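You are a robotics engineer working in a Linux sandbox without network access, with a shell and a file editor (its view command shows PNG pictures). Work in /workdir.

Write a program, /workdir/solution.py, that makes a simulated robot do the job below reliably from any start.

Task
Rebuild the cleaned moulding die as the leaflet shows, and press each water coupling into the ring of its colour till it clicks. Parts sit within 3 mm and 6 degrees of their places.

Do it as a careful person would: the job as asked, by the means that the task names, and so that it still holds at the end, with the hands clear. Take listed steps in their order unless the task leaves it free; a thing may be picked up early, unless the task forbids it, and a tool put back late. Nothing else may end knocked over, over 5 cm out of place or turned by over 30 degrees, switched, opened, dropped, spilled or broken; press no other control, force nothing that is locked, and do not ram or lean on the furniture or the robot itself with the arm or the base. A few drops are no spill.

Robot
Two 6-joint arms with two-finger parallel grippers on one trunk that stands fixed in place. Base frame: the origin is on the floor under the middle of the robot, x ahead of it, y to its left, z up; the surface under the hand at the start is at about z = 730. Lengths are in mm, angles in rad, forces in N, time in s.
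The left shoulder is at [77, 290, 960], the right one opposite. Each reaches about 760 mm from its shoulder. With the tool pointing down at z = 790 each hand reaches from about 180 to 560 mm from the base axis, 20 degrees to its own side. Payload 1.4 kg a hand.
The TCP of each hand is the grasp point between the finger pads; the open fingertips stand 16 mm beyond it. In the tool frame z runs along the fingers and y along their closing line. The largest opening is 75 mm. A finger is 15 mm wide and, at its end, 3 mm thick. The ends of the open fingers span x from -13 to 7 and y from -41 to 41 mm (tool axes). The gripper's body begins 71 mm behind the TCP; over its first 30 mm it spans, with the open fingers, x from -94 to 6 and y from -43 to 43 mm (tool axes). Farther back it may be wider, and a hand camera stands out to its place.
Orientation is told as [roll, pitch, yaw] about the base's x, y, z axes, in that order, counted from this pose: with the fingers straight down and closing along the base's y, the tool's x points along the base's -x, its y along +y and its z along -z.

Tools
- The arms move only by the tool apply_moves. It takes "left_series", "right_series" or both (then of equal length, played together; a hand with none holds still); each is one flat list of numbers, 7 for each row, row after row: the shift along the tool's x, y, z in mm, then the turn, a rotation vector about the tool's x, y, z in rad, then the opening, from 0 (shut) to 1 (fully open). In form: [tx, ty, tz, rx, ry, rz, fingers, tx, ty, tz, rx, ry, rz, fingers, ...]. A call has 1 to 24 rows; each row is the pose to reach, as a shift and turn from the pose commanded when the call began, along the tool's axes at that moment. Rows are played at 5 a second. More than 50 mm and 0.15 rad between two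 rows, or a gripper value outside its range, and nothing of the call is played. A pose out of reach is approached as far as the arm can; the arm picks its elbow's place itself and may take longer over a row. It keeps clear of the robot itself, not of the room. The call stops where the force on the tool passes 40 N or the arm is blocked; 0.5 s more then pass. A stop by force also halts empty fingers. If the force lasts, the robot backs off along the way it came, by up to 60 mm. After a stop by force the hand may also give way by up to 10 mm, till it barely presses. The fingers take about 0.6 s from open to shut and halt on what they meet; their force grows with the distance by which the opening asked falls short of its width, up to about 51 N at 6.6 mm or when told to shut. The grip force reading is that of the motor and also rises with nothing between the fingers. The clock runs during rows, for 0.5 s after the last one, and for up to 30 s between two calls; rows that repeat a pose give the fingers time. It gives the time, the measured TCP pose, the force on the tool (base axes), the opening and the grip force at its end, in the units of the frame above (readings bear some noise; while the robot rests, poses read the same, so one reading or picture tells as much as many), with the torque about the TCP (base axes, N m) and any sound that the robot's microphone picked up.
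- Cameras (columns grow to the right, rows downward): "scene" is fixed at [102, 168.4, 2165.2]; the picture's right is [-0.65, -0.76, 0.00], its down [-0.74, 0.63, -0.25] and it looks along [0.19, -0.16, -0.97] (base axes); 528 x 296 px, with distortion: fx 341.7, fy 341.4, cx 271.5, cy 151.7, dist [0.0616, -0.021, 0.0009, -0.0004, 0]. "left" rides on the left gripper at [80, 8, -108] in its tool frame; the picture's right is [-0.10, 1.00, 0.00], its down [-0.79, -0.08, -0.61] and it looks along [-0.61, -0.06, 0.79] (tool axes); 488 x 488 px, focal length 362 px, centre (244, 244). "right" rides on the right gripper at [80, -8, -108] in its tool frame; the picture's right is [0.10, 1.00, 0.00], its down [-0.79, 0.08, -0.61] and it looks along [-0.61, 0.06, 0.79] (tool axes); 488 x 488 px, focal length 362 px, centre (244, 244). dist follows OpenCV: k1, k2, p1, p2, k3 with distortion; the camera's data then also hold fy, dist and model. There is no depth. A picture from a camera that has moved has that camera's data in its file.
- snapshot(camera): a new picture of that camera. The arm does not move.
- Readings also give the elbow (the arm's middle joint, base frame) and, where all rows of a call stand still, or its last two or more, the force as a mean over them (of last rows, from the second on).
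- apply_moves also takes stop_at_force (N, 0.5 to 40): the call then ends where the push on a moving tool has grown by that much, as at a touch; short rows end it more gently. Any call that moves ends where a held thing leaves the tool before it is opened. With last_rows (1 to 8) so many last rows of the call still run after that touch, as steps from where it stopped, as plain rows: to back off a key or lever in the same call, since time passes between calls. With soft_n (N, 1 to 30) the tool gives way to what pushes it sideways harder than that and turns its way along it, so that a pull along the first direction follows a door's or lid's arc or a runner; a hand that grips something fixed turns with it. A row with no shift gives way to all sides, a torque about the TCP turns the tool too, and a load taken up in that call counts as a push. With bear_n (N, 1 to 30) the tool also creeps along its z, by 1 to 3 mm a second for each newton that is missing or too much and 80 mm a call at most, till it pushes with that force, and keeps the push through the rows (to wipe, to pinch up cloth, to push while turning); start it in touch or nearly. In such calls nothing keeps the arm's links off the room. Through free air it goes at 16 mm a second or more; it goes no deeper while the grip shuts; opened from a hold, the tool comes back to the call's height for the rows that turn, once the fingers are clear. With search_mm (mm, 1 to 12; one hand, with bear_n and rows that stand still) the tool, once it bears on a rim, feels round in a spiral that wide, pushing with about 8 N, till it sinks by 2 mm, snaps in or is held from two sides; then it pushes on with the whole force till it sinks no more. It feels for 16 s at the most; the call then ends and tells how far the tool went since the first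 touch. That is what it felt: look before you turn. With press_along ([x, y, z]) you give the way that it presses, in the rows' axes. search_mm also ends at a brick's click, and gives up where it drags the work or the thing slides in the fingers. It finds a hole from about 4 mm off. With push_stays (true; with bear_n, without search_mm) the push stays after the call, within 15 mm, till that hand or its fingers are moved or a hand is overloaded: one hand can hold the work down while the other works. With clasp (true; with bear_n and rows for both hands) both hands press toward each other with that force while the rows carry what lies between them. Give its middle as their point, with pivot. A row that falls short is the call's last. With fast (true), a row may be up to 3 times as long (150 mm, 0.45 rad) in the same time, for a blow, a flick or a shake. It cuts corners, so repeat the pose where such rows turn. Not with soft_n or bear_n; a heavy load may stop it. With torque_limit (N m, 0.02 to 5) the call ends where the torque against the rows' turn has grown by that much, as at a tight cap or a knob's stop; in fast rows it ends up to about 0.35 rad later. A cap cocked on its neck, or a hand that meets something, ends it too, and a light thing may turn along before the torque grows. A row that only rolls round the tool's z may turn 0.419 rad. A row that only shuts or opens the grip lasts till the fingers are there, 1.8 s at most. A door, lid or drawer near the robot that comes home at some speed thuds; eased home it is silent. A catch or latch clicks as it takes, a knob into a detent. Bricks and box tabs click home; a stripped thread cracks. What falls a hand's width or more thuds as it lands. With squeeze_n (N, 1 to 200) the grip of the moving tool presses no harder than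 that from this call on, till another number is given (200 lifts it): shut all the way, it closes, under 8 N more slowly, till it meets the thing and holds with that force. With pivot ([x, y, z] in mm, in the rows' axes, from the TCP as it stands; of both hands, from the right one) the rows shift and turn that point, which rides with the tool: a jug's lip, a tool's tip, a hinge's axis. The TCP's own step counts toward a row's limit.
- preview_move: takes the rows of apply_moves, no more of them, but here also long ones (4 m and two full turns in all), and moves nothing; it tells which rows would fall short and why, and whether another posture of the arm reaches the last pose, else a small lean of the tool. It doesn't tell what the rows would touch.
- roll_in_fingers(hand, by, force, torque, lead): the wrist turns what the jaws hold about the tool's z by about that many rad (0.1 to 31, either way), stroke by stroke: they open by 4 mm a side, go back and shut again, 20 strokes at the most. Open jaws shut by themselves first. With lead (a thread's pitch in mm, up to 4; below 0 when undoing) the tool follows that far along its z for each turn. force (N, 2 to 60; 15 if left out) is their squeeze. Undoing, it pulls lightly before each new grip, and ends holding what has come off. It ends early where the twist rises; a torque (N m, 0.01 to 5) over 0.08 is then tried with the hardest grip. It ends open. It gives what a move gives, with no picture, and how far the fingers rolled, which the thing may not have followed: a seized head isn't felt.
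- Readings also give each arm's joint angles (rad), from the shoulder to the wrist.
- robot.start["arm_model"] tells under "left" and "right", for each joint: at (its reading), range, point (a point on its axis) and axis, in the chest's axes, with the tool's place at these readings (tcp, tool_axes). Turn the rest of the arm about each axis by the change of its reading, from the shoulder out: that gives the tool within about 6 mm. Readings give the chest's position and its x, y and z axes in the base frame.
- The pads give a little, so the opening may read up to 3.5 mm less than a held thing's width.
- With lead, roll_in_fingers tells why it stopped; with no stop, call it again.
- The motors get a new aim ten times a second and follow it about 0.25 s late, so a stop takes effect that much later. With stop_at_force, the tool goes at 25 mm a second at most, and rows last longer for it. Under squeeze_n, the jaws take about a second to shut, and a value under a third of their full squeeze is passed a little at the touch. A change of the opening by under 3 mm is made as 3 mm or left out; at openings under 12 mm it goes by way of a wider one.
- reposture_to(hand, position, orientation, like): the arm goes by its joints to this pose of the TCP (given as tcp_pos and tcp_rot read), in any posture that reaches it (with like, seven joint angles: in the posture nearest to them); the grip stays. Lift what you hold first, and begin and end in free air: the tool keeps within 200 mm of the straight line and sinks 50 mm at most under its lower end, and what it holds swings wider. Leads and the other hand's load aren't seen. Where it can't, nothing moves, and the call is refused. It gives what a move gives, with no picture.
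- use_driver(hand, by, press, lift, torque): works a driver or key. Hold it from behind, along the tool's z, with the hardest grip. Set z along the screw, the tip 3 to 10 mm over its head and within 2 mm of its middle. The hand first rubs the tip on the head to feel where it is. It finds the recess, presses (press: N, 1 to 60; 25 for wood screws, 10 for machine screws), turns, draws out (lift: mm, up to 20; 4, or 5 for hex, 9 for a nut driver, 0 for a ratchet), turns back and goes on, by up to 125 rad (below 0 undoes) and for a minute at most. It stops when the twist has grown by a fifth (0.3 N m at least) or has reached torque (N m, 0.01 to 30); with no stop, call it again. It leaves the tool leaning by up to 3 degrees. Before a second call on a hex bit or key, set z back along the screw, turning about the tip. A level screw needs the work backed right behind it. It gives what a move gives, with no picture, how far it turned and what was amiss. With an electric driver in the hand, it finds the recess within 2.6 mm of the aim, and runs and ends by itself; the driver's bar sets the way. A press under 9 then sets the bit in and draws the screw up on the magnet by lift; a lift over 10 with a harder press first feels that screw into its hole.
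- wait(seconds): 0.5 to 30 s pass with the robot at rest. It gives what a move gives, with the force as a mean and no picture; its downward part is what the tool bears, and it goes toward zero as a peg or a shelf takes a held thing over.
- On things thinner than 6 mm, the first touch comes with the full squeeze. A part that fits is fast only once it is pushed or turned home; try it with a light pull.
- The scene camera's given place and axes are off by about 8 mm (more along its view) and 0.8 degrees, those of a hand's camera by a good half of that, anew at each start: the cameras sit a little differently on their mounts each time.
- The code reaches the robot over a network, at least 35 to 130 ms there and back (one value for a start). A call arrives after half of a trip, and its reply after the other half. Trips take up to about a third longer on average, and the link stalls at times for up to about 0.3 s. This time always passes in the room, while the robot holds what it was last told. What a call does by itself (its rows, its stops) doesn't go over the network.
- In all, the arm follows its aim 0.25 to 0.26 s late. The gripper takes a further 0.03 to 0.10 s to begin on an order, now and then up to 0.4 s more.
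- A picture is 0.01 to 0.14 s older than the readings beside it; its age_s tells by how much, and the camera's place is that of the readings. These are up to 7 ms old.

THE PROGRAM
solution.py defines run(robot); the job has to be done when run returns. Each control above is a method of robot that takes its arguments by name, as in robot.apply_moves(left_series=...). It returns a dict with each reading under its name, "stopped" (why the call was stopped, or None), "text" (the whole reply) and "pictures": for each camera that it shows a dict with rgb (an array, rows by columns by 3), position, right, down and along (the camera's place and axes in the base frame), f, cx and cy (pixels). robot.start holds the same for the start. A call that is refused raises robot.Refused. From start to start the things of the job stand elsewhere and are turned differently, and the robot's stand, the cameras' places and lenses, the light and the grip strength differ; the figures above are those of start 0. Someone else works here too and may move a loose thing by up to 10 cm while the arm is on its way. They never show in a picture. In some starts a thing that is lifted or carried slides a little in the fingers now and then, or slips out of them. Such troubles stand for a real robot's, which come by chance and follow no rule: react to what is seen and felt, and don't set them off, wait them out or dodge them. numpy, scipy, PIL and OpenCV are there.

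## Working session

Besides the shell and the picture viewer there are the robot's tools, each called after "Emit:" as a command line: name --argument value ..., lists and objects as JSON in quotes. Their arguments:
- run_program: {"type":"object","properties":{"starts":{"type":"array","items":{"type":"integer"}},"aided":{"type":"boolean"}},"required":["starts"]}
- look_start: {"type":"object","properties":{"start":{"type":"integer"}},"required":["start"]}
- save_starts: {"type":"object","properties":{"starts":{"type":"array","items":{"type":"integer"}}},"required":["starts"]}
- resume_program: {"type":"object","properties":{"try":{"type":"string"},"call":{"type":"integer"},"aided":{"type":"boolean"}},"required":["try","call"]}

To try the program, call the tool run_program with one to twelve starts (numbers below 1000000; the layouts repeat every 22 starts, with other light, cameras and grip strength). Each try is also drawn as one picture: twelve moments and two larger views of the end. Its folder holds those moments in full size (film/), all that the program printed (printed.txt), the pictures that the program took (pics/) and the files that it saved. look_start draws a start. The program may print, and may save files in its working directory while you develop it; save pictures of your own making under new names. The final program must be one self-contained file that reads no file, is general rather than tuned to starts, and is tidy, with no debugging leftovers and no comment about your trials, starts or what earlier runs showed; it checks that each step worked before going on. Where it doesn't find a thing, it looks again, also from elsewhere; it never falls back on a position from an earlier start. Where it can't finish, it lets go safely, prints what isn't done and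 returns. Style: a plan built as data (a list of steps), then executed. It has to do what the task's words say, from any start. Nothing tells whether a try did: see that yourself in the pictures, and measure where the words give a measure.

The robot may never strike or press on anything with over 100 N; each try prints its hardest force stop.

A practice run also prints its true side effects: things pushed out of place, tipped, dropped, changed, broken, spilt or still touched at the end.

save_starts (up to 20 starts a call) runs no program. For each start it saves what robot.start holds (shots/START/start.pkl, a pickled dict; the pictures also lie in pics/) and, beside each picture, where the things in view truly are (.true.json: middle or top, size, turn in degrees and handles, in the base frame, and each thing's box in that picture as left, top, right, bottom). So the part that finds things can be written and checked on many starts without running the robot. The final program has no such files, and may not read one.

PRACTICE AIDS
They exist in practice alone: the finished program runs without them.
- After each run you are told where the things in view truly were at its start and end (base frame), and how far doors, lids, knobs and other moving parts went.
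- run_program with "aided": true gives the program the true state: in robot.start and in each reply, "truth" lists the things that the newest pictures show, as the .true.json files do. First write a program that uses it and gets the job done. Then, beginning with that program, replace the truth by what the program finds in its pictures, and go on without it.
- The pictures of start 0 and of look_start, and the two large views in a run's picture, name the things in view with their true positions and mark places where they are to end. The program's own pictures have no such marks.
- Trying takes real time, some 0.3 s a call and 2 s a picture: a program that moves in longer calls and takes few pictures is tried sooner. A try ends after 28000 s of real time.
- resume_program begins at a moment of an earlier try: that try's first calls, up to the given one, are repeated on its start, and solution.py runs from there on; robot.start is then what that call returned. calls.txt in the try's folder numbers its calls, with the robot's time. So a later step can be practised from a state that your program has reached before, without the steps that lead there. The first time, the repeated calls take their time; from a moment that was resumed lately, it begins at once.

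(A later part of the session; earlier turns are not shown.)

Emit:
run_program --starts '[0]' --aided true

```text
start 0: the program ran to its end; ended at 304 s after 219 calls; force stops 0; side effects: none; picture: runs/012_start0/film.png
truly, at the start (base frame, mm): copper insert middle [328.0, 180.0, 753.0], turned -90.0 degrees; short core pin middle [446.0, 126.0, 754.0], turned 155.0 degrees; tall core pin middle [486.0, 362.0, 761.0], turned 138.0 degrees; steel insert middle [387.0, 381.0, 753.0], turned 103.0 degrees; tall core pin middle [523.0, 176.0, 761.0], turned -25.0 degrees; brass insert middle [541.0, 267.0, 753.0], turned 38.0 degrees; tall core pin middle [522.0, 208.0, 761.0], turned 151.0 degrees; thick guide pillar middle [507.0, -189.0, 774.0], turned -173.0 degrees; guide pillar middle [546.0, -145.0, 774.0], turned -105.0 degrees; guide pillar middle [576.0, -227.0, 766.0], turned -102.0 degrees; guide pillar middle [550.0, -429.0, 774.0], turned 8.0 degrees; lock block middle [323.0, -320.0, 753.0], turned -90.0 degrees; lock block middle [323.0, -380.0, 753.0], turned -90.0 degrees; sprue bush middle [323.0, -245.0, 754.0], turned -90.0 degrees; blue water coupling middle [576.0, -279.0, 739.0], turned -47.0 degrees; red water coupling middle [532.0, -275.0, 747.0], turned 126.0 degrees
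truly, at the end (base frame, mm): copper insert middle [428.0, 30.0, 772.0], turned -90.0 degrees; steel insert middle [387.0, 381.0, 753.0], turned 103.0 degrees; brass insert middle [541.0, 267.0, 753.0], turned 38.0 degrees; thick guide pillar middle [507.0, -189.0, 774.0], turned -173.0 degrees; guide pillar middle [546.0, -145.0, 774.0], turned -105.0 degrees; guide pillar middle [576.0, -227.0, 766.0], turned -102.0 degrees; guide pillar middle [550.0, -429.0, 774.0], turned 8.0 degrees; lock block middle [323.0, -320.0, 753.0], turned -90.0 degrees; lock block middle [323.0, -380.0, 753.0], turned -90.0 degrees; sprue bush middle [323.0, -245.0, 754.0], turned -90.0 degrees; blue water coupling middle [576.0, -279.0, 739.0], turned -42.0 degrees; red water coupling middle [532.0, -275.0, 747.0], turned 126.0 degrees; red water coupling middle [453.0, -435.0, 746.0], turned -35.0 degrees; blue water coupling middle [463.0, -251.0, 746.0], turned -7.0 degrees; lens case middle [391.0, -597.0, 745.0], turned -90.0 degrees
no way to the short core pin
+[3] real 371
```

```bash
cd /workdir/runs/012_start0; cut -c1-220 log.txt; ls
```

```text
[52 72s] PREVIEW left hand would fall short: row 10, 11, 12 (row 10: joint 6 at its end (1 is at the shoulder); short by 6.0 mm and 2.915 rad; another posture of the arm reaches the last pose)
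[53 72s] PREVIEW left hand would fall short: row 10, 11, 12 (row 10: joint 6 at its end (1 is at the shoulder); short by 19.0 mm and 2.897 rad; another posture of the arm reaches the last pose)
[54 72s] PREVIEW left hand would fall short: row 10, 11, 12 (row 10: joint 6 at its end (1 is at the shoulder); short by 6.0 mm and 2.915 rad; another posture of the arm reaches the last pose)
[55 72s] PREVIEW left hand would fall short: row 10, 11, 12 (row 10: joint 6 at its end (1 is at the shoulder); short by 19.0 mm and 2.897 rad; another posture of the arm reaches the last pose)
[56 72s] PREVIEW left hand would fall short: row 10, 11, 12 (row 10: joint 6 at its end (1 is at the shoulder); short by 6.0 mm and 2.915 rad; another posture of the arm reaches the last pose)
[57 72s] PREVIEW left hand would fall short: row 10, 11, 12 (row 10: joint 6 at its end (1 is at the shoulder); short by 19.0 mm and 2.897 rad; another posture of the arm reaches the last pose)
[58 72s] PREVIEW left hand would fall short: row 10, 11, 12 (row 10: joint 6 at its end (1 is at the shoulder); short by 6.0 mm and 2.915 rad; another posture of the arm reaches the last pose)
[59 72s] PREVIEW left hand would fall short: row 10, 11, 12 (row 10: joint 6 at its end (1 is at the shoulder); short by 19.0 mm and 2.897 rad; another posture of the arm reaches the last pose)
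[60 72s] PREVIEW left hand would fall short: row 10, 11, 12 (row 10: joint 6 at its end (1 is at the shoulder); short by 6.0 mm and 2.915 rad; another posture of the arm reaches the last pose)
[61 72s] PREVIEW left hand would fall short: row 10, 11, 12 (row 10: joint 6 at its end (1 is at the shoulder); short by 19.0 mm and 2.897 rad; another posture of the arm reaches the last pose)
[62 72s] PREVIEW left hand would fall short: row 10, 11, 12 (row 10: joint 6 at its end (1 is at the shoulder); short by 6.0 mm and 2.915 rad; another posture of the arm reaches the last pose)
[63 72s] PREVIEW left hand would fall short: row 10, 11, 12 (row 10: joint 6 at its end (1 is at the shoulder); short by 19.0 mm and 2.897 rad; another posture of the arm reaches the last pose)
[64 72s] PREVIEW left hand would fall short: row 10, 11, 12 (row 10: joint 6 at its end (1 is at the shoulder); short by 6.0 mm and 2.915 rad; another posture of the arm reaches the last pose)
[65 72s] PREVIEW left hand would fall short: row 10, 11, 12 (row 10: joint 6 at its end (1 is at the shoulder); short by 18.0 mm and 2.897 rad; another posture of the arm reaches the last pose)
[66 72s] PREVIEW left hand would fall short: row 10, 11, 12 (row 10: joint 6 at its end (1 is at the shoulder); short by 6.0 mm and 2.915 rad; another posture of the arm reaches the last pose)
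[67 72s] PREVIEW left hand would fall short: row 10, 11, 12 (row 10: joint 6 at its end (1 is at the shoulder); short by 15.0 mm and 2.897 rad; another posture of the arm reaches the last pose)
[68 72s] PREVIEW left hand would fall short: row 10, 11, 12 (row 10: joint 6 at its end (1 is at the shoulder); short by 6.0 mm and 2.915 rad; another posture of the arm reaches the last pose)
[69 72s] PREVIEW left hand would fall short: row 10, 11, 12 (row 10: joint 6 at its end (1 is at the shoulder); short by 12.0 mm and 2.897 rad; another posture of the arm reaches the last pose)
[69 72s]   NO ROUTE [-17.2 359.3 213.8]
[73 78s] PREVIEW left hand would fall short: row 10, 11, 12 (row 10: joint 6 at its end (1 is at the shoulder); short by 9.0 mm and 2.409 rad; another posture of the arm reaches the last pose)
[74 78s] PREVIEW left hand would fall short: row 10, 11, 12 (row 10: joint 6 at its end (1 is at the shoulder); short by 11.0 mm and 2.426 rad; another posture of the arm reaches the last pose)
[75 78s] PREVIEW left hand would fall short: row 10, 11, 12 (row 10: joint 6 at its end (1 is at the shoulder); short by 9.0 mm and 2.409 rad; another posture of the arm reaches the last pose)
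[76 78s] PREVIEW left hand would fall short: row 10, 11, 12 (row 10: joint 6 at its end (1 is at the shoulder); short by 11.0 mm and 2.426 rad; another posture of the arm reaches the last pose)
[77 78s] PREVIEW left hand would fall short: row 10, 11, 12 (row 10: joint 6 at its end (1 is at the shoulder); short by 9.0 mm and 2.409 rad; another posture of the arm reaches the last pose)
[78 78s] PREVIEW left hand would fall short: row 10, 11, 12 (row 10: joint 6 at its end (1 is at the shoulder); short by 11.0 mm and 2.426 rad; another posture of the arm reaches the last pose)
[79 78s] PREVIEW left hand would fall short: row 10, 11, 12 (row 10: joint 6 at its end (1 is at the shoulder); short by 9.0 mm and 2.409 rad; another posture of the arm reaches the last pose)
[80 78s] PREVIEW left hand would fall short: row 10, 11, 12 (row 10: joint 6 at its end (1 is at the shoulder); short by 11.0 mm and 2.426 rad; another posture of the arm reaches the last pose)
[81 78s] PREVIEW left hand would fall short: row 10, 11, 12 (row 10: joint 6 at its end (1 is at the shoulder); short by 9.0 mm and 2.409 rad; another posture of the arm reaches the last pose)
[82 78s] PREVIEW left hand would fall short: row 10, 11, 12 (row 10: joint 6 at its end (1 is at the shoulder); short by 11.0 mm and 2.426 rad; another posture of the arm reaches the last pose)
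[83 78s] PREVIEW left hand would fall short: row 10, 11, 12 (row 10: joint 6 at its end (1 is at the shoulder); short by 9.0 mm and 2.409 rad; another posture of the arm reaches the last pose)
[84 78s] PREVIEW left hand would fall short: row 10, 11, 12 (row 10: joint 6 at its end (1 is at the shoulder); short by 11.0 mm and 2.426 rad; another posture of the arm reaches the last pose)
[85 78s] PREVIEW left hand would fall short: row 10, 11, 12 (row 10: joint 6 at its end (1 is at the shoulder); short by 9.0 mm and 2.409 rad; another posture of the arm reaches the last pose)
[86 78s] PREVIEW left hand would fall short: row 10, 11, 12 (row 10: joint 6 at its end (1 is at the shoulder); short by 10.0 mm and 2.426 rad; another posture of the arm reaches the last pose)
[87 78s] PREVIEW left hand would fall short: row 10, 11, 12 (row 10: joint 6 at its end (1 is at the shoulder); short by 9.0 mm and 2.409 rad; another posture of the arm reaches the last pose)
[88 78s] PREVIEW left hand would fall short: row 10, 11, 12 (row 10: joint 6 at its end (1 is at the shoulder); short by 9.0 mm and 2.426 rad; another posture of the arm reaches the last pose)
[89 78s] PREVIEW left hand would fall short: row 10, 11, 12 (row 10: joint 6 at its end (1 is at the shoulder); short by 10.0 mm and 2.409 rad; another posture of the arm reaches the last pose)
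[90 78s] PREVIEW left hand would fall short: row 10, 11, 12 (row 10: joint 6 at its end (1 is at the shoulder); short by 6.0 mm and 2.513 rad; another posture of the arm reaches the last pose)
[90 78s]   NO ROUTE [-74.5 168.6 170.4]
[153 175s] found 20 [] real 186
[153 175s] STEP 0 copper insert 0 60 real 186
[153 175s]  TAKE copper insert [-100.   209.8  -20.2] up1.00 left risk 0.77 lean -0.00 roll +0.00 w44+9 held [ 1.  0. 21.] -> [ 0. 60.  0.] 1
[158 197s]   align True 0 moved [-0. -0. -0.]
[158 197s]   align False 0 moved [-0. -0. -0.]
[158 197s]   fit see pic 158 share 0.78 d [-0.  -0.6 -0.5] [ 1.1  0.2 -0. ] at [-100.   209.2  -20.7]
[161 210s]   settled [-0.4 -0.5  0.2] calls 3
[162 212s]   slid to [-99.9 207.8   0.3] miss [-3.   1.6 -3.6] F [-0.1  0.5  0.2]
[164 215s]   grip 0 gap 43.9 N 50.8 miss [-0.1 -0.1  1.1]
[166 217s]   slid to [-99.9 207.8  25.3] miss [ 4.4 -3.6  8.2] F [-0.2  0.1 -5. ]
[166 217s]  took True
[169 222s]   align True 194 moved [-0.2  0.5 -0.8]
[169 222s]   fit hand pic 169 share 0.79 d [-0.2  0.   0.2] [0.3 0.8 0.1] at [ 0.8  0.  20.1]
[172 236s]   settled [-0.1  1.3 -1.3] calls 3
[172 236s]   brought [ 0. 60.  0.] lean +0.01 early 0.0
[173 238s]   slid to [-0.1 59.5 27.1] miss [ -3.5   4.  -13. ] F [-0.4 -0.3 -4.8]
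[178 253s]   enter False rings 5 tip above bottom [ 2.  -2.4 17.5] of 15
[179 254s]   slid to [-0.1 59.5 44.1] miss [0.2 0.9 3.8] F [ 1.7 -0.8 -6.6]
[182 257s]   align True 183 moved [-1.2 -0.7 -1.5]
[182 257s]   fit hand pic 182 share 0.77 d [-0.1 -0.   3.8] [ 0.1 -1.4  0. ] at [ 0.7  0.  24. ]
[185 271s]   settled [-0.4  0.6 -0.3] calls 3
[185 271s]   brought [ 0. 60.  0.] lean -0.01 early 0.0
[186 273s]   slid to [-0.2 59.1 31. ] miss [-3.3  2.9 -9.3] F [-0.2  0.5 -3.8]
[190 284s]   enter True rings 4 tip above bottom [0.1 1.2 2.6] of 15
[191 286s]   slid to [-0.2 59.1 22. ] miss [-0.6 -0.2 -2.7] F [ 0.5 -0.3 -3.8]
[193 288s]   grip 54.0 gap 53.9 N 0.0 miss [0.3 0.2 0.4]
[195 291s]   slid to [-0.4 59.1 54. ] miss [ 2.1 -1.8  7.3] F [-0.4  0.9 -0.3]
[197 292s]   align True 194 moved [-0.8 -0.6 -0.3]
[197 292s]   fit seat pic 197 share 0.83 d [ 0.2 -0.5 -2.4] [ 1.3  0.3 -0. ] at [ 0.2 59.5 -2.4]
[197 292s] RESULT True
[197 292s] STEP 3 short core pin -12 -60 real 348
[197 292s]  TAKE short core pin [-199.   163.   -26.3] up1.00 right risk 0.70 lean -0.00 roll -0.00 w12+9 held [ 0.5  0.  12. ] -> [-12.  -60.   16.5] 1
[200 299s] PREVIEW right hand would fall short: row 10, 11, 12 (row 10: the arm would meet the robot's body; short by 18.0 mm and 0.052 rad; no clear posture reaches the last pose from here)
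[201 299s] PREVIEW right hand would fall short: row 10, 11, 12 (row 10: the arm would meet the robot's body; short by 13.0 mm and 0.07 rad; no clear posture reaches the last pose from here)
[202 299s] PREVIEW right hand would fall short: row 10, 11, 12 (row 10: the arm would meet the robot's body; short by 18.0 mm and 0.052 rad; no clear posture reaches the last pose from here)
[203 299s] PREVIEW right hand would fall short: row 10, 11, 12 (row 10: the arm would meet the robot's body; short by 13.0 mm and 0.07 rad; no clear posture reaches the last pose from here)
[204 299s] PREVIEW right hand would fall short: row 10, 11, 12 (row 10: joint 6 at its end (1 is at the shoulder); short by 50.0 mm and 2.635 rad; no clear posture reaches the last pose from here)
[205 299s] PREVIEW right hand would fall short: row 10, 11, 12 (row 10: the arm would meet the robot's body; short by 6.0 mm and 0.035 rad; no clear posture reaches the last pose from here)
[206 299s] PREVIEW right hand would fall short: row 10, 11, 12 (row 10: joint 6 at its end (1 is at the shoulder); short by 66.0 mm and 2.548 rad; no clear posture reaches the last pose from here)
[207 299s] PREVIEW right hand would fall short: row 10, 11, 12 (row 10: joint 6 at its end (1 is at the shoulder); short by 45.0 mm and 2.67 rad; no clear posture reaches the last pose from here)
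[208 299s] PREVIEW right hand would fall short: row 10, 11, 12 (row 10: joint 6 at its end (1 is at the shoulder); short by 50.0 mm and 2.583 rad; no clear posture reaches the last pose from here)
[209 299s] PREVIEW right hand would fall short: row 10, 11, 12 (row 10: joint 6 at its end (1 is at the shoulder); short by 46.0 mm and 2.601 rad; no clear posture reaches the last pose from here)
[210 299s] PREVIEW right hand would fall short: row 9, 10, 11, 12 (row 9: joint 6 at its end (1 is at the shoulder); short by 65.0 mm and 2.583 rad; no clear posture reaches the last pose from here)
[211 299s] PREVIEW right hand would fall short: row 10, 11, 12 (row 10: joint 4 at its end (1 is at the shoulder); short by 32.0 mm and 3.683 rad; no clear posture reaches the last pose from here)
[212 299s] PREVIEW right hand would fall short: row 9, 10, 11, 12 (row 9: joint 4 at its end (1 is at the shoulder); short by 67.0 mm and 3.665 rad; no clear posture reaches the last pose from here)
[213 299s] PREVIEW right hand would fall short: row 10, 11, 12 (row 10: joint 4 at its end (1 is at the shoulder); short by 35.0 mm and 4.084 rad; no clear posture reaches the last pose from here)
[214 299s] PREVIEW right hand would fall short: row 9, 10, 11, 12 (row 9: joint 4 at its end (1 is at the shoulder); short by 80.0 mm and 4.311 rad; no clear posture reaches the last pose from here)
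[215 299s] PREVIEW right hand would fall short: row 9, 10, 11, 12 (row 9: joint 4 at its end (1 is at the shoulder); short by 78.0 mm and 3.648 rad; no clear posture reaches the last pose from here)
[216 299s] PREVIEW right hand would fall short: row 9, 10, 11, 12 (row 9: joint 4 at its end (1 is at the shoulder); short by 59.0 mm and 4.835 rad; no clear posture reaches the last pose from here)
[217 299s] PREVIEW right hand would fall short: row 9, 10, 11, 12 (row 9: joint 4 at its end (1 is at the shoulder); short by 74.0 mm and 4.381 rad; no clear posture reaches the last pose from here)
[217 299s]   NO ROUTE [-199.4  163.1   10.7]
[217 299s] RESULT None
calls.txt
ck0_153.pkl
ck3_197.pkl
film
film.png
log.txt
pics
printed.txt
recs.pkl
sheet0.jpg
solution.py
```

View /workdir/runs/012_start0/sheet0.jpg

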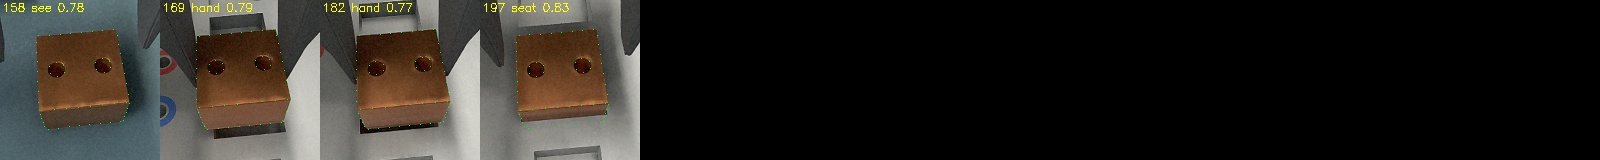

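```bash
cd /workdir && ls && wc -l src/*.py
```

```text
__pycache__
cache
cal0.txt
calib_run.py
dev_tail.py
dv.py
evald.py
exp1.py
fing.py
fing2.py
fitgen.py
lay.py
meanpics.pkl
mk.sh
mounts.pkl
o1
o2
old
p1
p2
pics
probe.py
prof.py
recal.py
runs
shots
solution.py
src
start0
survey_run.py
t1.py
t2.py
t3.py
t4.py
t5.py
tl.py
truth.pkl
truthfit.py
v
  103 src/a_geom.py
  149 src/b_arm.py
  213 src/c_solids.py
   46 src/d_bench.py
   37 src/d_parts.py
   61 src/e_hand.py
  173 src/f_view.py
   58 src/g_fit.py
  104 src/g_votes.py
  149 src/g_wsearch.py
  171 src/h_arm.py
   45 src/i_look.py
  190 src/j_grips.py
  100 src/k_bench.py
  307 src/l_job.py
 1906 total
```

```bash
cd /workdir && cat src/h_arm.py src/b_arm.py
```

```text
# -------------------------------------------------------------- moving an arm

ROWS_PER_CALL = 24
TREMBLE = 0.018 * np.array([0.6, 1, -1, 1, 1, 1])      # rad, a little more than the joints stick


class Trouble(Exception):
    """A step did not go as planned."""


class Arm:
    """One arm, moved in world coordinates through its calibration."""

    def __init__(self, robot, side, base):
        self.robot, self.side, self.sign = robot, side, 1 if side == "left" else -1
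        self.reply, self.chain = robot.start, Chain(robot.start, side)
        picture = robot.start["pictures"][side]
        self.lens = Lens(picture)
        self.cal = Calibration(self.chain, inv(self.read) @ picture_frame(picture), base)
        self.posture = self.command = self.q            # where the joints should be, and what they are told
        self.trim, self.trend = np.zeros(6), np.zeros(6)
        self.force, self.point = 0.0, np.zeros(3)       # the upward force (N) that a point of the tool exerts
        self.opening = OPENING

    def reading(self, name):
        return np.array(self.reply[f"{self.side}_{name}"], float)

    @property
    def read(self):
        return frame(Rotation.from_euler("xyz", self.reading("tcp_rot")).as_matrix() @ DOWN, self.reading("tcp_pos"))

    @property
    def q(self):
        return self.chain.inverse(self.read)

    @property
    def gap(self):
        return float(self.reading("finger_gap"))

    @property
    def tool(self):
        return self.cal.tool(self.q, self.trend)

    @property
    def aim(self):
        """Where the tool was last told to be."""
        return self.cal.tool(self.posture)

    @property
    def foot(self):
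        return apply(self.cal.foot(self.cal.x), self.chain.shoulder)

    def radial(self, point):
        return np.arctan2(*(point - self.foot).T[1::-1])

    def rows(self, commands):
        moves = inv(self.chain.forward(self.command)) @ self.chain.forward(commands)
        table = np.c_[moves[:, :3, 3], turn_of(moves[:, :3, :3]), np.full(len(moves), self.opening / OPENING)]
        return {f"{self.side}_series": table.ravel().tolist()}

    def play(self, postures, force=None, **options):
        """Goes through joint postures, one a row, while the force changes evenly; gives the replies' text."""
        postures, force, text = np.asarray(postures), self.force if force is None else force, ""
        forces = np.linspace(self.force, force, len(postures) + 1)[1:, None]
        commands = postures + self.trim + forces * self.chain.give(postures, self.point)
        self.force, self.posture = force, postures[-1]
        for part in np.split(commands, range(ROWS_PER_CALL, len(commands), ROWS_PER_CALL)):
            before = self.q
            self.reply = self.robot.apply_moves(**self.rows(part), **options)
            self.command, text = part[-1], text + self.reply["text"]
            self.trend = np.clip(self.trend + (self.q - before) / 0.003, -1, 1)
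            if self.reply["stopped"] or "out of reach" in self.reply["text"]:
                reason = self.reply["stopped"] or "fell short"
                self.resync()
                raise Trouble(f"the {self.side} arm: {reason}")
        return text

    def resync(self):
        """Makes the commanded pose the measured one."""
        self.reply = self.robot.reposture_to(
            hand=self.side, position=self.reading("tcp_pos").tolist(), orientation=self.reading("tcp_rot").tolist(),
            like=self.reading("joint angles").tolist())
        self.posture = self.command = self.q
        self.force, self.trim = 0.0, np.zeros(6)

    def way(self, start, end, pace):
        """Postures along a line in joint space, at most pace mm apart."""
        ends = self.chain.forward(np.linspace(start, end, 9))
        moves = difference(ends[1:], ends[:-1])
        count = 8 * max(norm(moves[:, :3]).max() / pace, norm(moves[:, 3:]).max() / 0.12)
        return np.linspace(start, end, int(max(count, np.abs(end - start).max() / 0.13)) + 2)[1:]

    def line(self, start, end, pace):
        """Postures along a straight line between two frames."""
        move = difference(end, start)
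        count = int(max(norm(move[:3]) / pace, norm(move[3:]) / 0.08)) + 1
        return self.cal.joints(nudged(start, np.arange(1, count + 1)[:, None] / count * move))

    def slide(self, tool, pace=5.0, force=None, **options):
        """Moves along a straight line."""
        return self.play(self.line(self.aim, tool, pace), force, **options)

    def go(self, tool, heights, load=np.zeros((0, 3))):
        """Travels to a frame over whatever stands in the way; False if no way is found."""
        for frames in self.routes(tool, heights, load):
            up, *across, down = frames[1:]
            postures = [*self.line(frames[0], up, 20)]
            for q in self.cal.joints(np.array(across)):
                postures += [postures[-1], *self.way(postures[-1], q, 25 if len(load) else 40)]
            postures += [postures[-1]] * 2 + [*self.line(across[-1], down, 15)] + [self.cal.joints(down)] * 2
            some = np.array(postures)[np.linspace(0, len(postures) - 1, 12).astype(int)]
            if "fall short" not in self.robot.preview_move(**self.rows(some))["text"]:
                self.trim = np.zeros(6)
                self.play(postures)
                return True
        return False

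    def tremble(self, tool):
        """Comes to rest at a frame with a dying shake, which frees the joints from their friction."""
        swings = np.repeat(np.linspace(1, 0, 10) * (-1.0) ** np.arange(10), 2)
        self.play(np.vstack([self.line(self.aim, tool, 15)[:-1], self.cal.joints(tool) + swings[:, None] * TREMBLE]))
        self.trend = np.zeros(6)

    def miss(self, point):
        """What a point of the tool lacks of being where it should be."""
        return apply(self.aim, point) - apply(self.tool, point)

    def make_up(self, nudge):
        """Tells the joints that much more from now on."""
        self.trim = self.trim + self.cal.joints(nudged(self.aim, nudge)) - self.posture

    def settle(self, tool, point):
        """Brings a point of the tool exactly to where this frame has it."""
        self.tremble(tool)
        for _ in range(2):
            if norm(self.miss(point) * [1, 1, 0.2]) > 0.8:
                self.make_up(difference(tool, self.tool) * [1, 1, 0.7, 0.7, 0.7, 0.7])
                self.tremble(tool)

    def grip(self, opening, rows=4, **options):
        self.opening = float(np.clip(opening, 0, OPENING))
        return self.play([self.posture] * rows, **options)

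    def look(self):
        picture = self.robot.snapshot(camera=self.side)["pictures"][self.side]
        mount = self.cal.mount()
        view = View(picture["rgb"], self.lens, self.tool @ mount, self.lens.free(mount, self.gap))
        view.readings = self.q, self.trend
        return view

    def can_reach(self, tools, least=0.05):
        """Whether the joints have room at these frames and the hand is clear of the robot's trunk."""
        points = apply(inv(self.cal.base) @ tools, [[0, 0, 0], [95, 0, -115], [-100, 0, -50], [-44, 0, -240]])
        clear = (points[..., 0] > [170, 85, 85, 130]) & (norm(points[..., :2] - self.chain.shoulder[:2]) > 100)
        return (self.cal.margin(tools) > least) & clear.all(-1)

    def routes(self, tool, heights, load):
        """Yields frames to pass on the way to a frame: up, across and down, no higher than needed."""
        start, points = self.aim, np.vstack([hand_points(max(self.opening, self.gap), self.cal.mount()), load])
        heights, bearing = heights.grown(8), (self.radial(start[:3, 3]) + self.radial(tool[:3, 3])) / 2
        middle = frame(tool_axes(bearing, 0.15), self.foot + 330 * (turn(bearing * EZ) @ EX))
        for level in (-20, 5, 30, 50, 70, 90, 110, 135, 160):
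            up, over = (shifted(T, max(level - T[2, 3], 0) * EZ) for T in (start, tool))
            middle[2, 3] = max(level, 100)
            for across in ([up, over], [up, middle, over]):
                corners = self.cal.joints(np.array(across))
                passed = self.cal.tool(np.vstack([np.linspace(a, b, 50) for a, b in zip(corners, corners[1:])]))
                if self.can_reach(passed[3:], 0.0).all() and heights.headroom(apply(passed, points)).min() > 13:
                    yield [start, *across, tool]


# --------------------------------------------------------------- kinematics

JOINTS = [0, 1, 3, 4, 5, 6]
STIFFNESS = np.array([80.0, 80.0, 80.0, 10.0, 10.0, 10.0])     # N m / rad
OPENING = 75.0


class Chain:
    """An arm as its motors read it, in the base frame."""

    def __init__(self, start, side):
        model = start["arm_model"][side]
        chest = frame(nearest_rotation(np.array(start["chest axes"], float).T), start["chest position"])
        self.at = np.array(model["at"])[JOINTS]
        self.low, self.high = np.array(model["range"])[JOINTS].T
        self.points = apply(chest, np.array(model["point"])[JOINTS])
        self.axes = unit(np.array(model["axis"])[JOINTS]) @ chest[:3, :3].T
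        self.tool = chest @ frame(nearest_rotation(np.array(model["tool_axes"]).T), model["tcp"])
        tool, points, axes = self.links(np.array([0, 0, np.pi / 2, np.pi / 2, np.pi / 2, 0]))
        self.sign = -np.sign(axes[0, 2])
        self.shoulder = np.r_[points[0, :2], points[1, 2]]
        self.offset, self.upper = points[1, 0] - points[0, 0], points[2, 2] - points[1, 2]
        forearm = points[3] - points[2]
        self.fore, self.crook = norm(forearm), np.arctan2(forearm[2], forearm[0])
        self.drop = points[3, 2] - points[4, 2]
        self.wrist = apply(inv(tool), points[3] - self.drop * EZ)

    def links(self, q):
        """The tool's frame, and a point and a direction for each joint's axis."""
        T, points, axes = frame(p=0 * q[..., :3]), [], []
        for i, (point, axis) in enumerate(zip(self.points, self.axes)):
            points.append(apply(T, point))
            axes.append(T[..., :3, :3] @ axis)
            R = T[..., :3, :3] @ about(axis, q[..., i] - self.at[i])
            T = frame(R, points[-1] - R @ point)
        return T @ self.tool, np.stack(points, -2), np.stack(axes, -2)

    def forward(self, q):
        return self.links(q)[0]

    def jacobian(self, q):
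        T, points, axes = self.links(q)
        return np.vstack([cross(axes, T[:3, 3] - points).T, axes.T])

    def give(self, q, point):
        """How far (rad) the joints give under a newton that hangs on a point of the tool."""
        T, points, axes = self.links(q)
        return cross(axes, apply(T, point)[..., None, :] - points)[..., 2] * 1e-3 / STIFFNESS

    def inverse(self, T):
        """Joint angles for a tool frame (elbow up); out of reach the elbow comes out stretched."""
        wrist = apply(T, self.wrist) - self.shoulder
        azimuth = np.arctan2(wrist[..., 1], wrist[..., 0])
        M = about(-EZ, azimuth) @ T[..., :3, :3] @ DOWN
        pitch, side = np.arctan2(M[..., 0, 2], M[..., 2, 2]), -np.arcsin(np.clip(M[..., 1, 2], -1, 1))
        out = norm(wrist[..., :2]) - self.offset + self.drop * np.sin(pitch)
        up = wrist[..., 2] + self.drop * np.cos(pitch)
        bend = (out ** 2 + up ** 2 - self.upper ** 2 - self.fore ** 2) / (2 * self.upper * self.fore)
        bend = np.arccos(np.clip(bend, -1, 1))
        lift = np.arctan2(out, up) - np.arctan2(self.fore * np.sin(bend), self.upper + self.fore * np.cos(bend))
        elbow = bend + self.crook
        return np.stack([-self.sign * azimuth, lift, elbow, pitch + np.pi - lift - elbow,
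                         np.pi / 2 + self.sign * side, self.sign * np.arctan2(M[..., 1, 0], M[..., 1, 1])], -1)

    def margin(self, q):
        """How far (rad) a posture is from the nearest end of a joint or from a stretched elbow."""
        ends = np.minimum(q - self.low, self.high - q).min(-1)
        return np.minimum(ends, (q[..., 2] - self.crook - 0.3) / 2)

    def weight_torques(self, q):
        """Rough gravity torques (N m); they bend the joints beyond what the motors read."""
        T, points, axes = self.links(q)
        weights = np.array([0, 1.5, 1.0, 0.5, 0.4, 0.7])[:, None] * 9.81e-3
        middles = np.concatenate([(points[..., :-1, :] + points[..., 1:, :]) / 2, apply(T, [[-35, 0, -100]])], -2)
        outer = np.triu(np.ones((6, 6)))
        return (cross(outer @ (weights * middles) - outer @ weights * points, -EZ) * axes).sum(-1)


class Calibration:
    """Where tool and camera truly are for given joint readings, learnt from pictures of the die.

    Unknowns: joint offsets, the place of the arm's foot, the camera's mount, sag and play.
    The readings are zeroed at a middle pose, so joint offsets do not shift the tool there.
    """

    SPREAD = np.r_[0.01, 0.015, 0.015, 0.1, 0.04, 0.05, 25, 25, 4, 0.012, 0.015, 0.03, [6.0] * 3, [0.007] * 3,
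                   1e-4, 0.001, 0.003, 0.007, 0.01, 0.003, [0.0012] * 6]

    def __init__(self, chain, mount, base):
        self.chain, self.nominal, self.base = chain, mount, base
        middle = chain.inverse(frame(DOWN, [390, chain.shoulder[1], 790]))
        self.zeroing = chain.jacobian(middle)[:3]
        self.x = np.zeros(len(self.SPREAD))
        self.samples, self.mounts = [], []
        self.local = np.eye(4)      # what the latest picture adds to the model, for the moves that follow it

    def foot(self, x):
        middle = frame(p=self.chain.points[0])
        return self.base @ nudged(middle, x[6:12]) @ inv(middle)

    def mount(self, x=None):
        return nudged(self.nominal, (self.x if x is None else x)[12:18])

    def model(self, q, trend, torques, x):
        bent = q + x[:6] + x[18:24] * torques + x[24:30] * trend
        return self.foot(x) @ shifted(self.chain.forward(bent), -self.zeroing @ x[:6])

    def tool(self, q, trend=0.0):
        return self.local @ self.model(q, trend, self.chain.weight_torques(q), self.x)

    def joints(self, tool):
        """The readings at which the tool truly stands at this frame."""
        true = inv(self.local @ self.foot(self.x)) @ tool
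        q = self.chain.inverse(shifted(true, self.zeroing @ self.x[:6])) - self.x[:6]
        return q - self.x[18:24] * self.chain.weight_torques(q)

    def margin(self, tool):
        """The joints' room (rad) at this frame: both the true angles and the readings need it."""
        true = inv(self.foot(self.x)) @ tool
        read = self.chain.inverse(shifted(true, self.zeroing @ self.x[:6])) - self.x[:6]
        return np.minimum(self.chain.margin(self.chain.inverse(true)), self.chain.margin(read))

    def learn(self, q, trend, camera, covariance):
        """Adds a measured camera frame with the covariance of its nudge."""
        slack = np.eye(6)
        slack[:3, 3:] = -np.cross(np.eye(3), 150 * camera[:3, 2]).T
        noise = covariance + slack @ np.diag([0.35] * 3 + [0.0013] * 3) ** 2 @ slack.T
        self.samples.append((q, trend, camera, np.linalg.inv(np.linalg.cholesky(noise))))
        self.fit()

    def learn_mount(self, mount, covariance):
        """Adds a measured frame of the camera on the tool."""
        noise = covariance + np.diag([0.15] * 3 + [0.001] * 3) ** 2
        self.mounts.append((mount, np.linalg.inv(np.linalg.cholesky(noise))))
        self.fit()

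    def fit(self):
        q, trend, cameras, whiten = (np.array(column) for column in zip(*self.samples))
        torques = self.chain.weight_torques(q)

        def misfit(z):
            x = z * self.SPREAD
            misses = whiten @ difference(self.model(q, trend, torques, x) @ self.mount(x), cameras)[..., None]
            rows = np.concatenate([misses.ravel()] + [w @ difference(self.mount(x), m) for m, w in self.mounts])
            return np.r_[rows / (1 + (rows / 4) ** 2) ** 0.25, z]

        self.x = least_squares(misfit, self.x / self.SPREAD, max_nfev=15, ftol=1e-4).x * self.SPREAD
```

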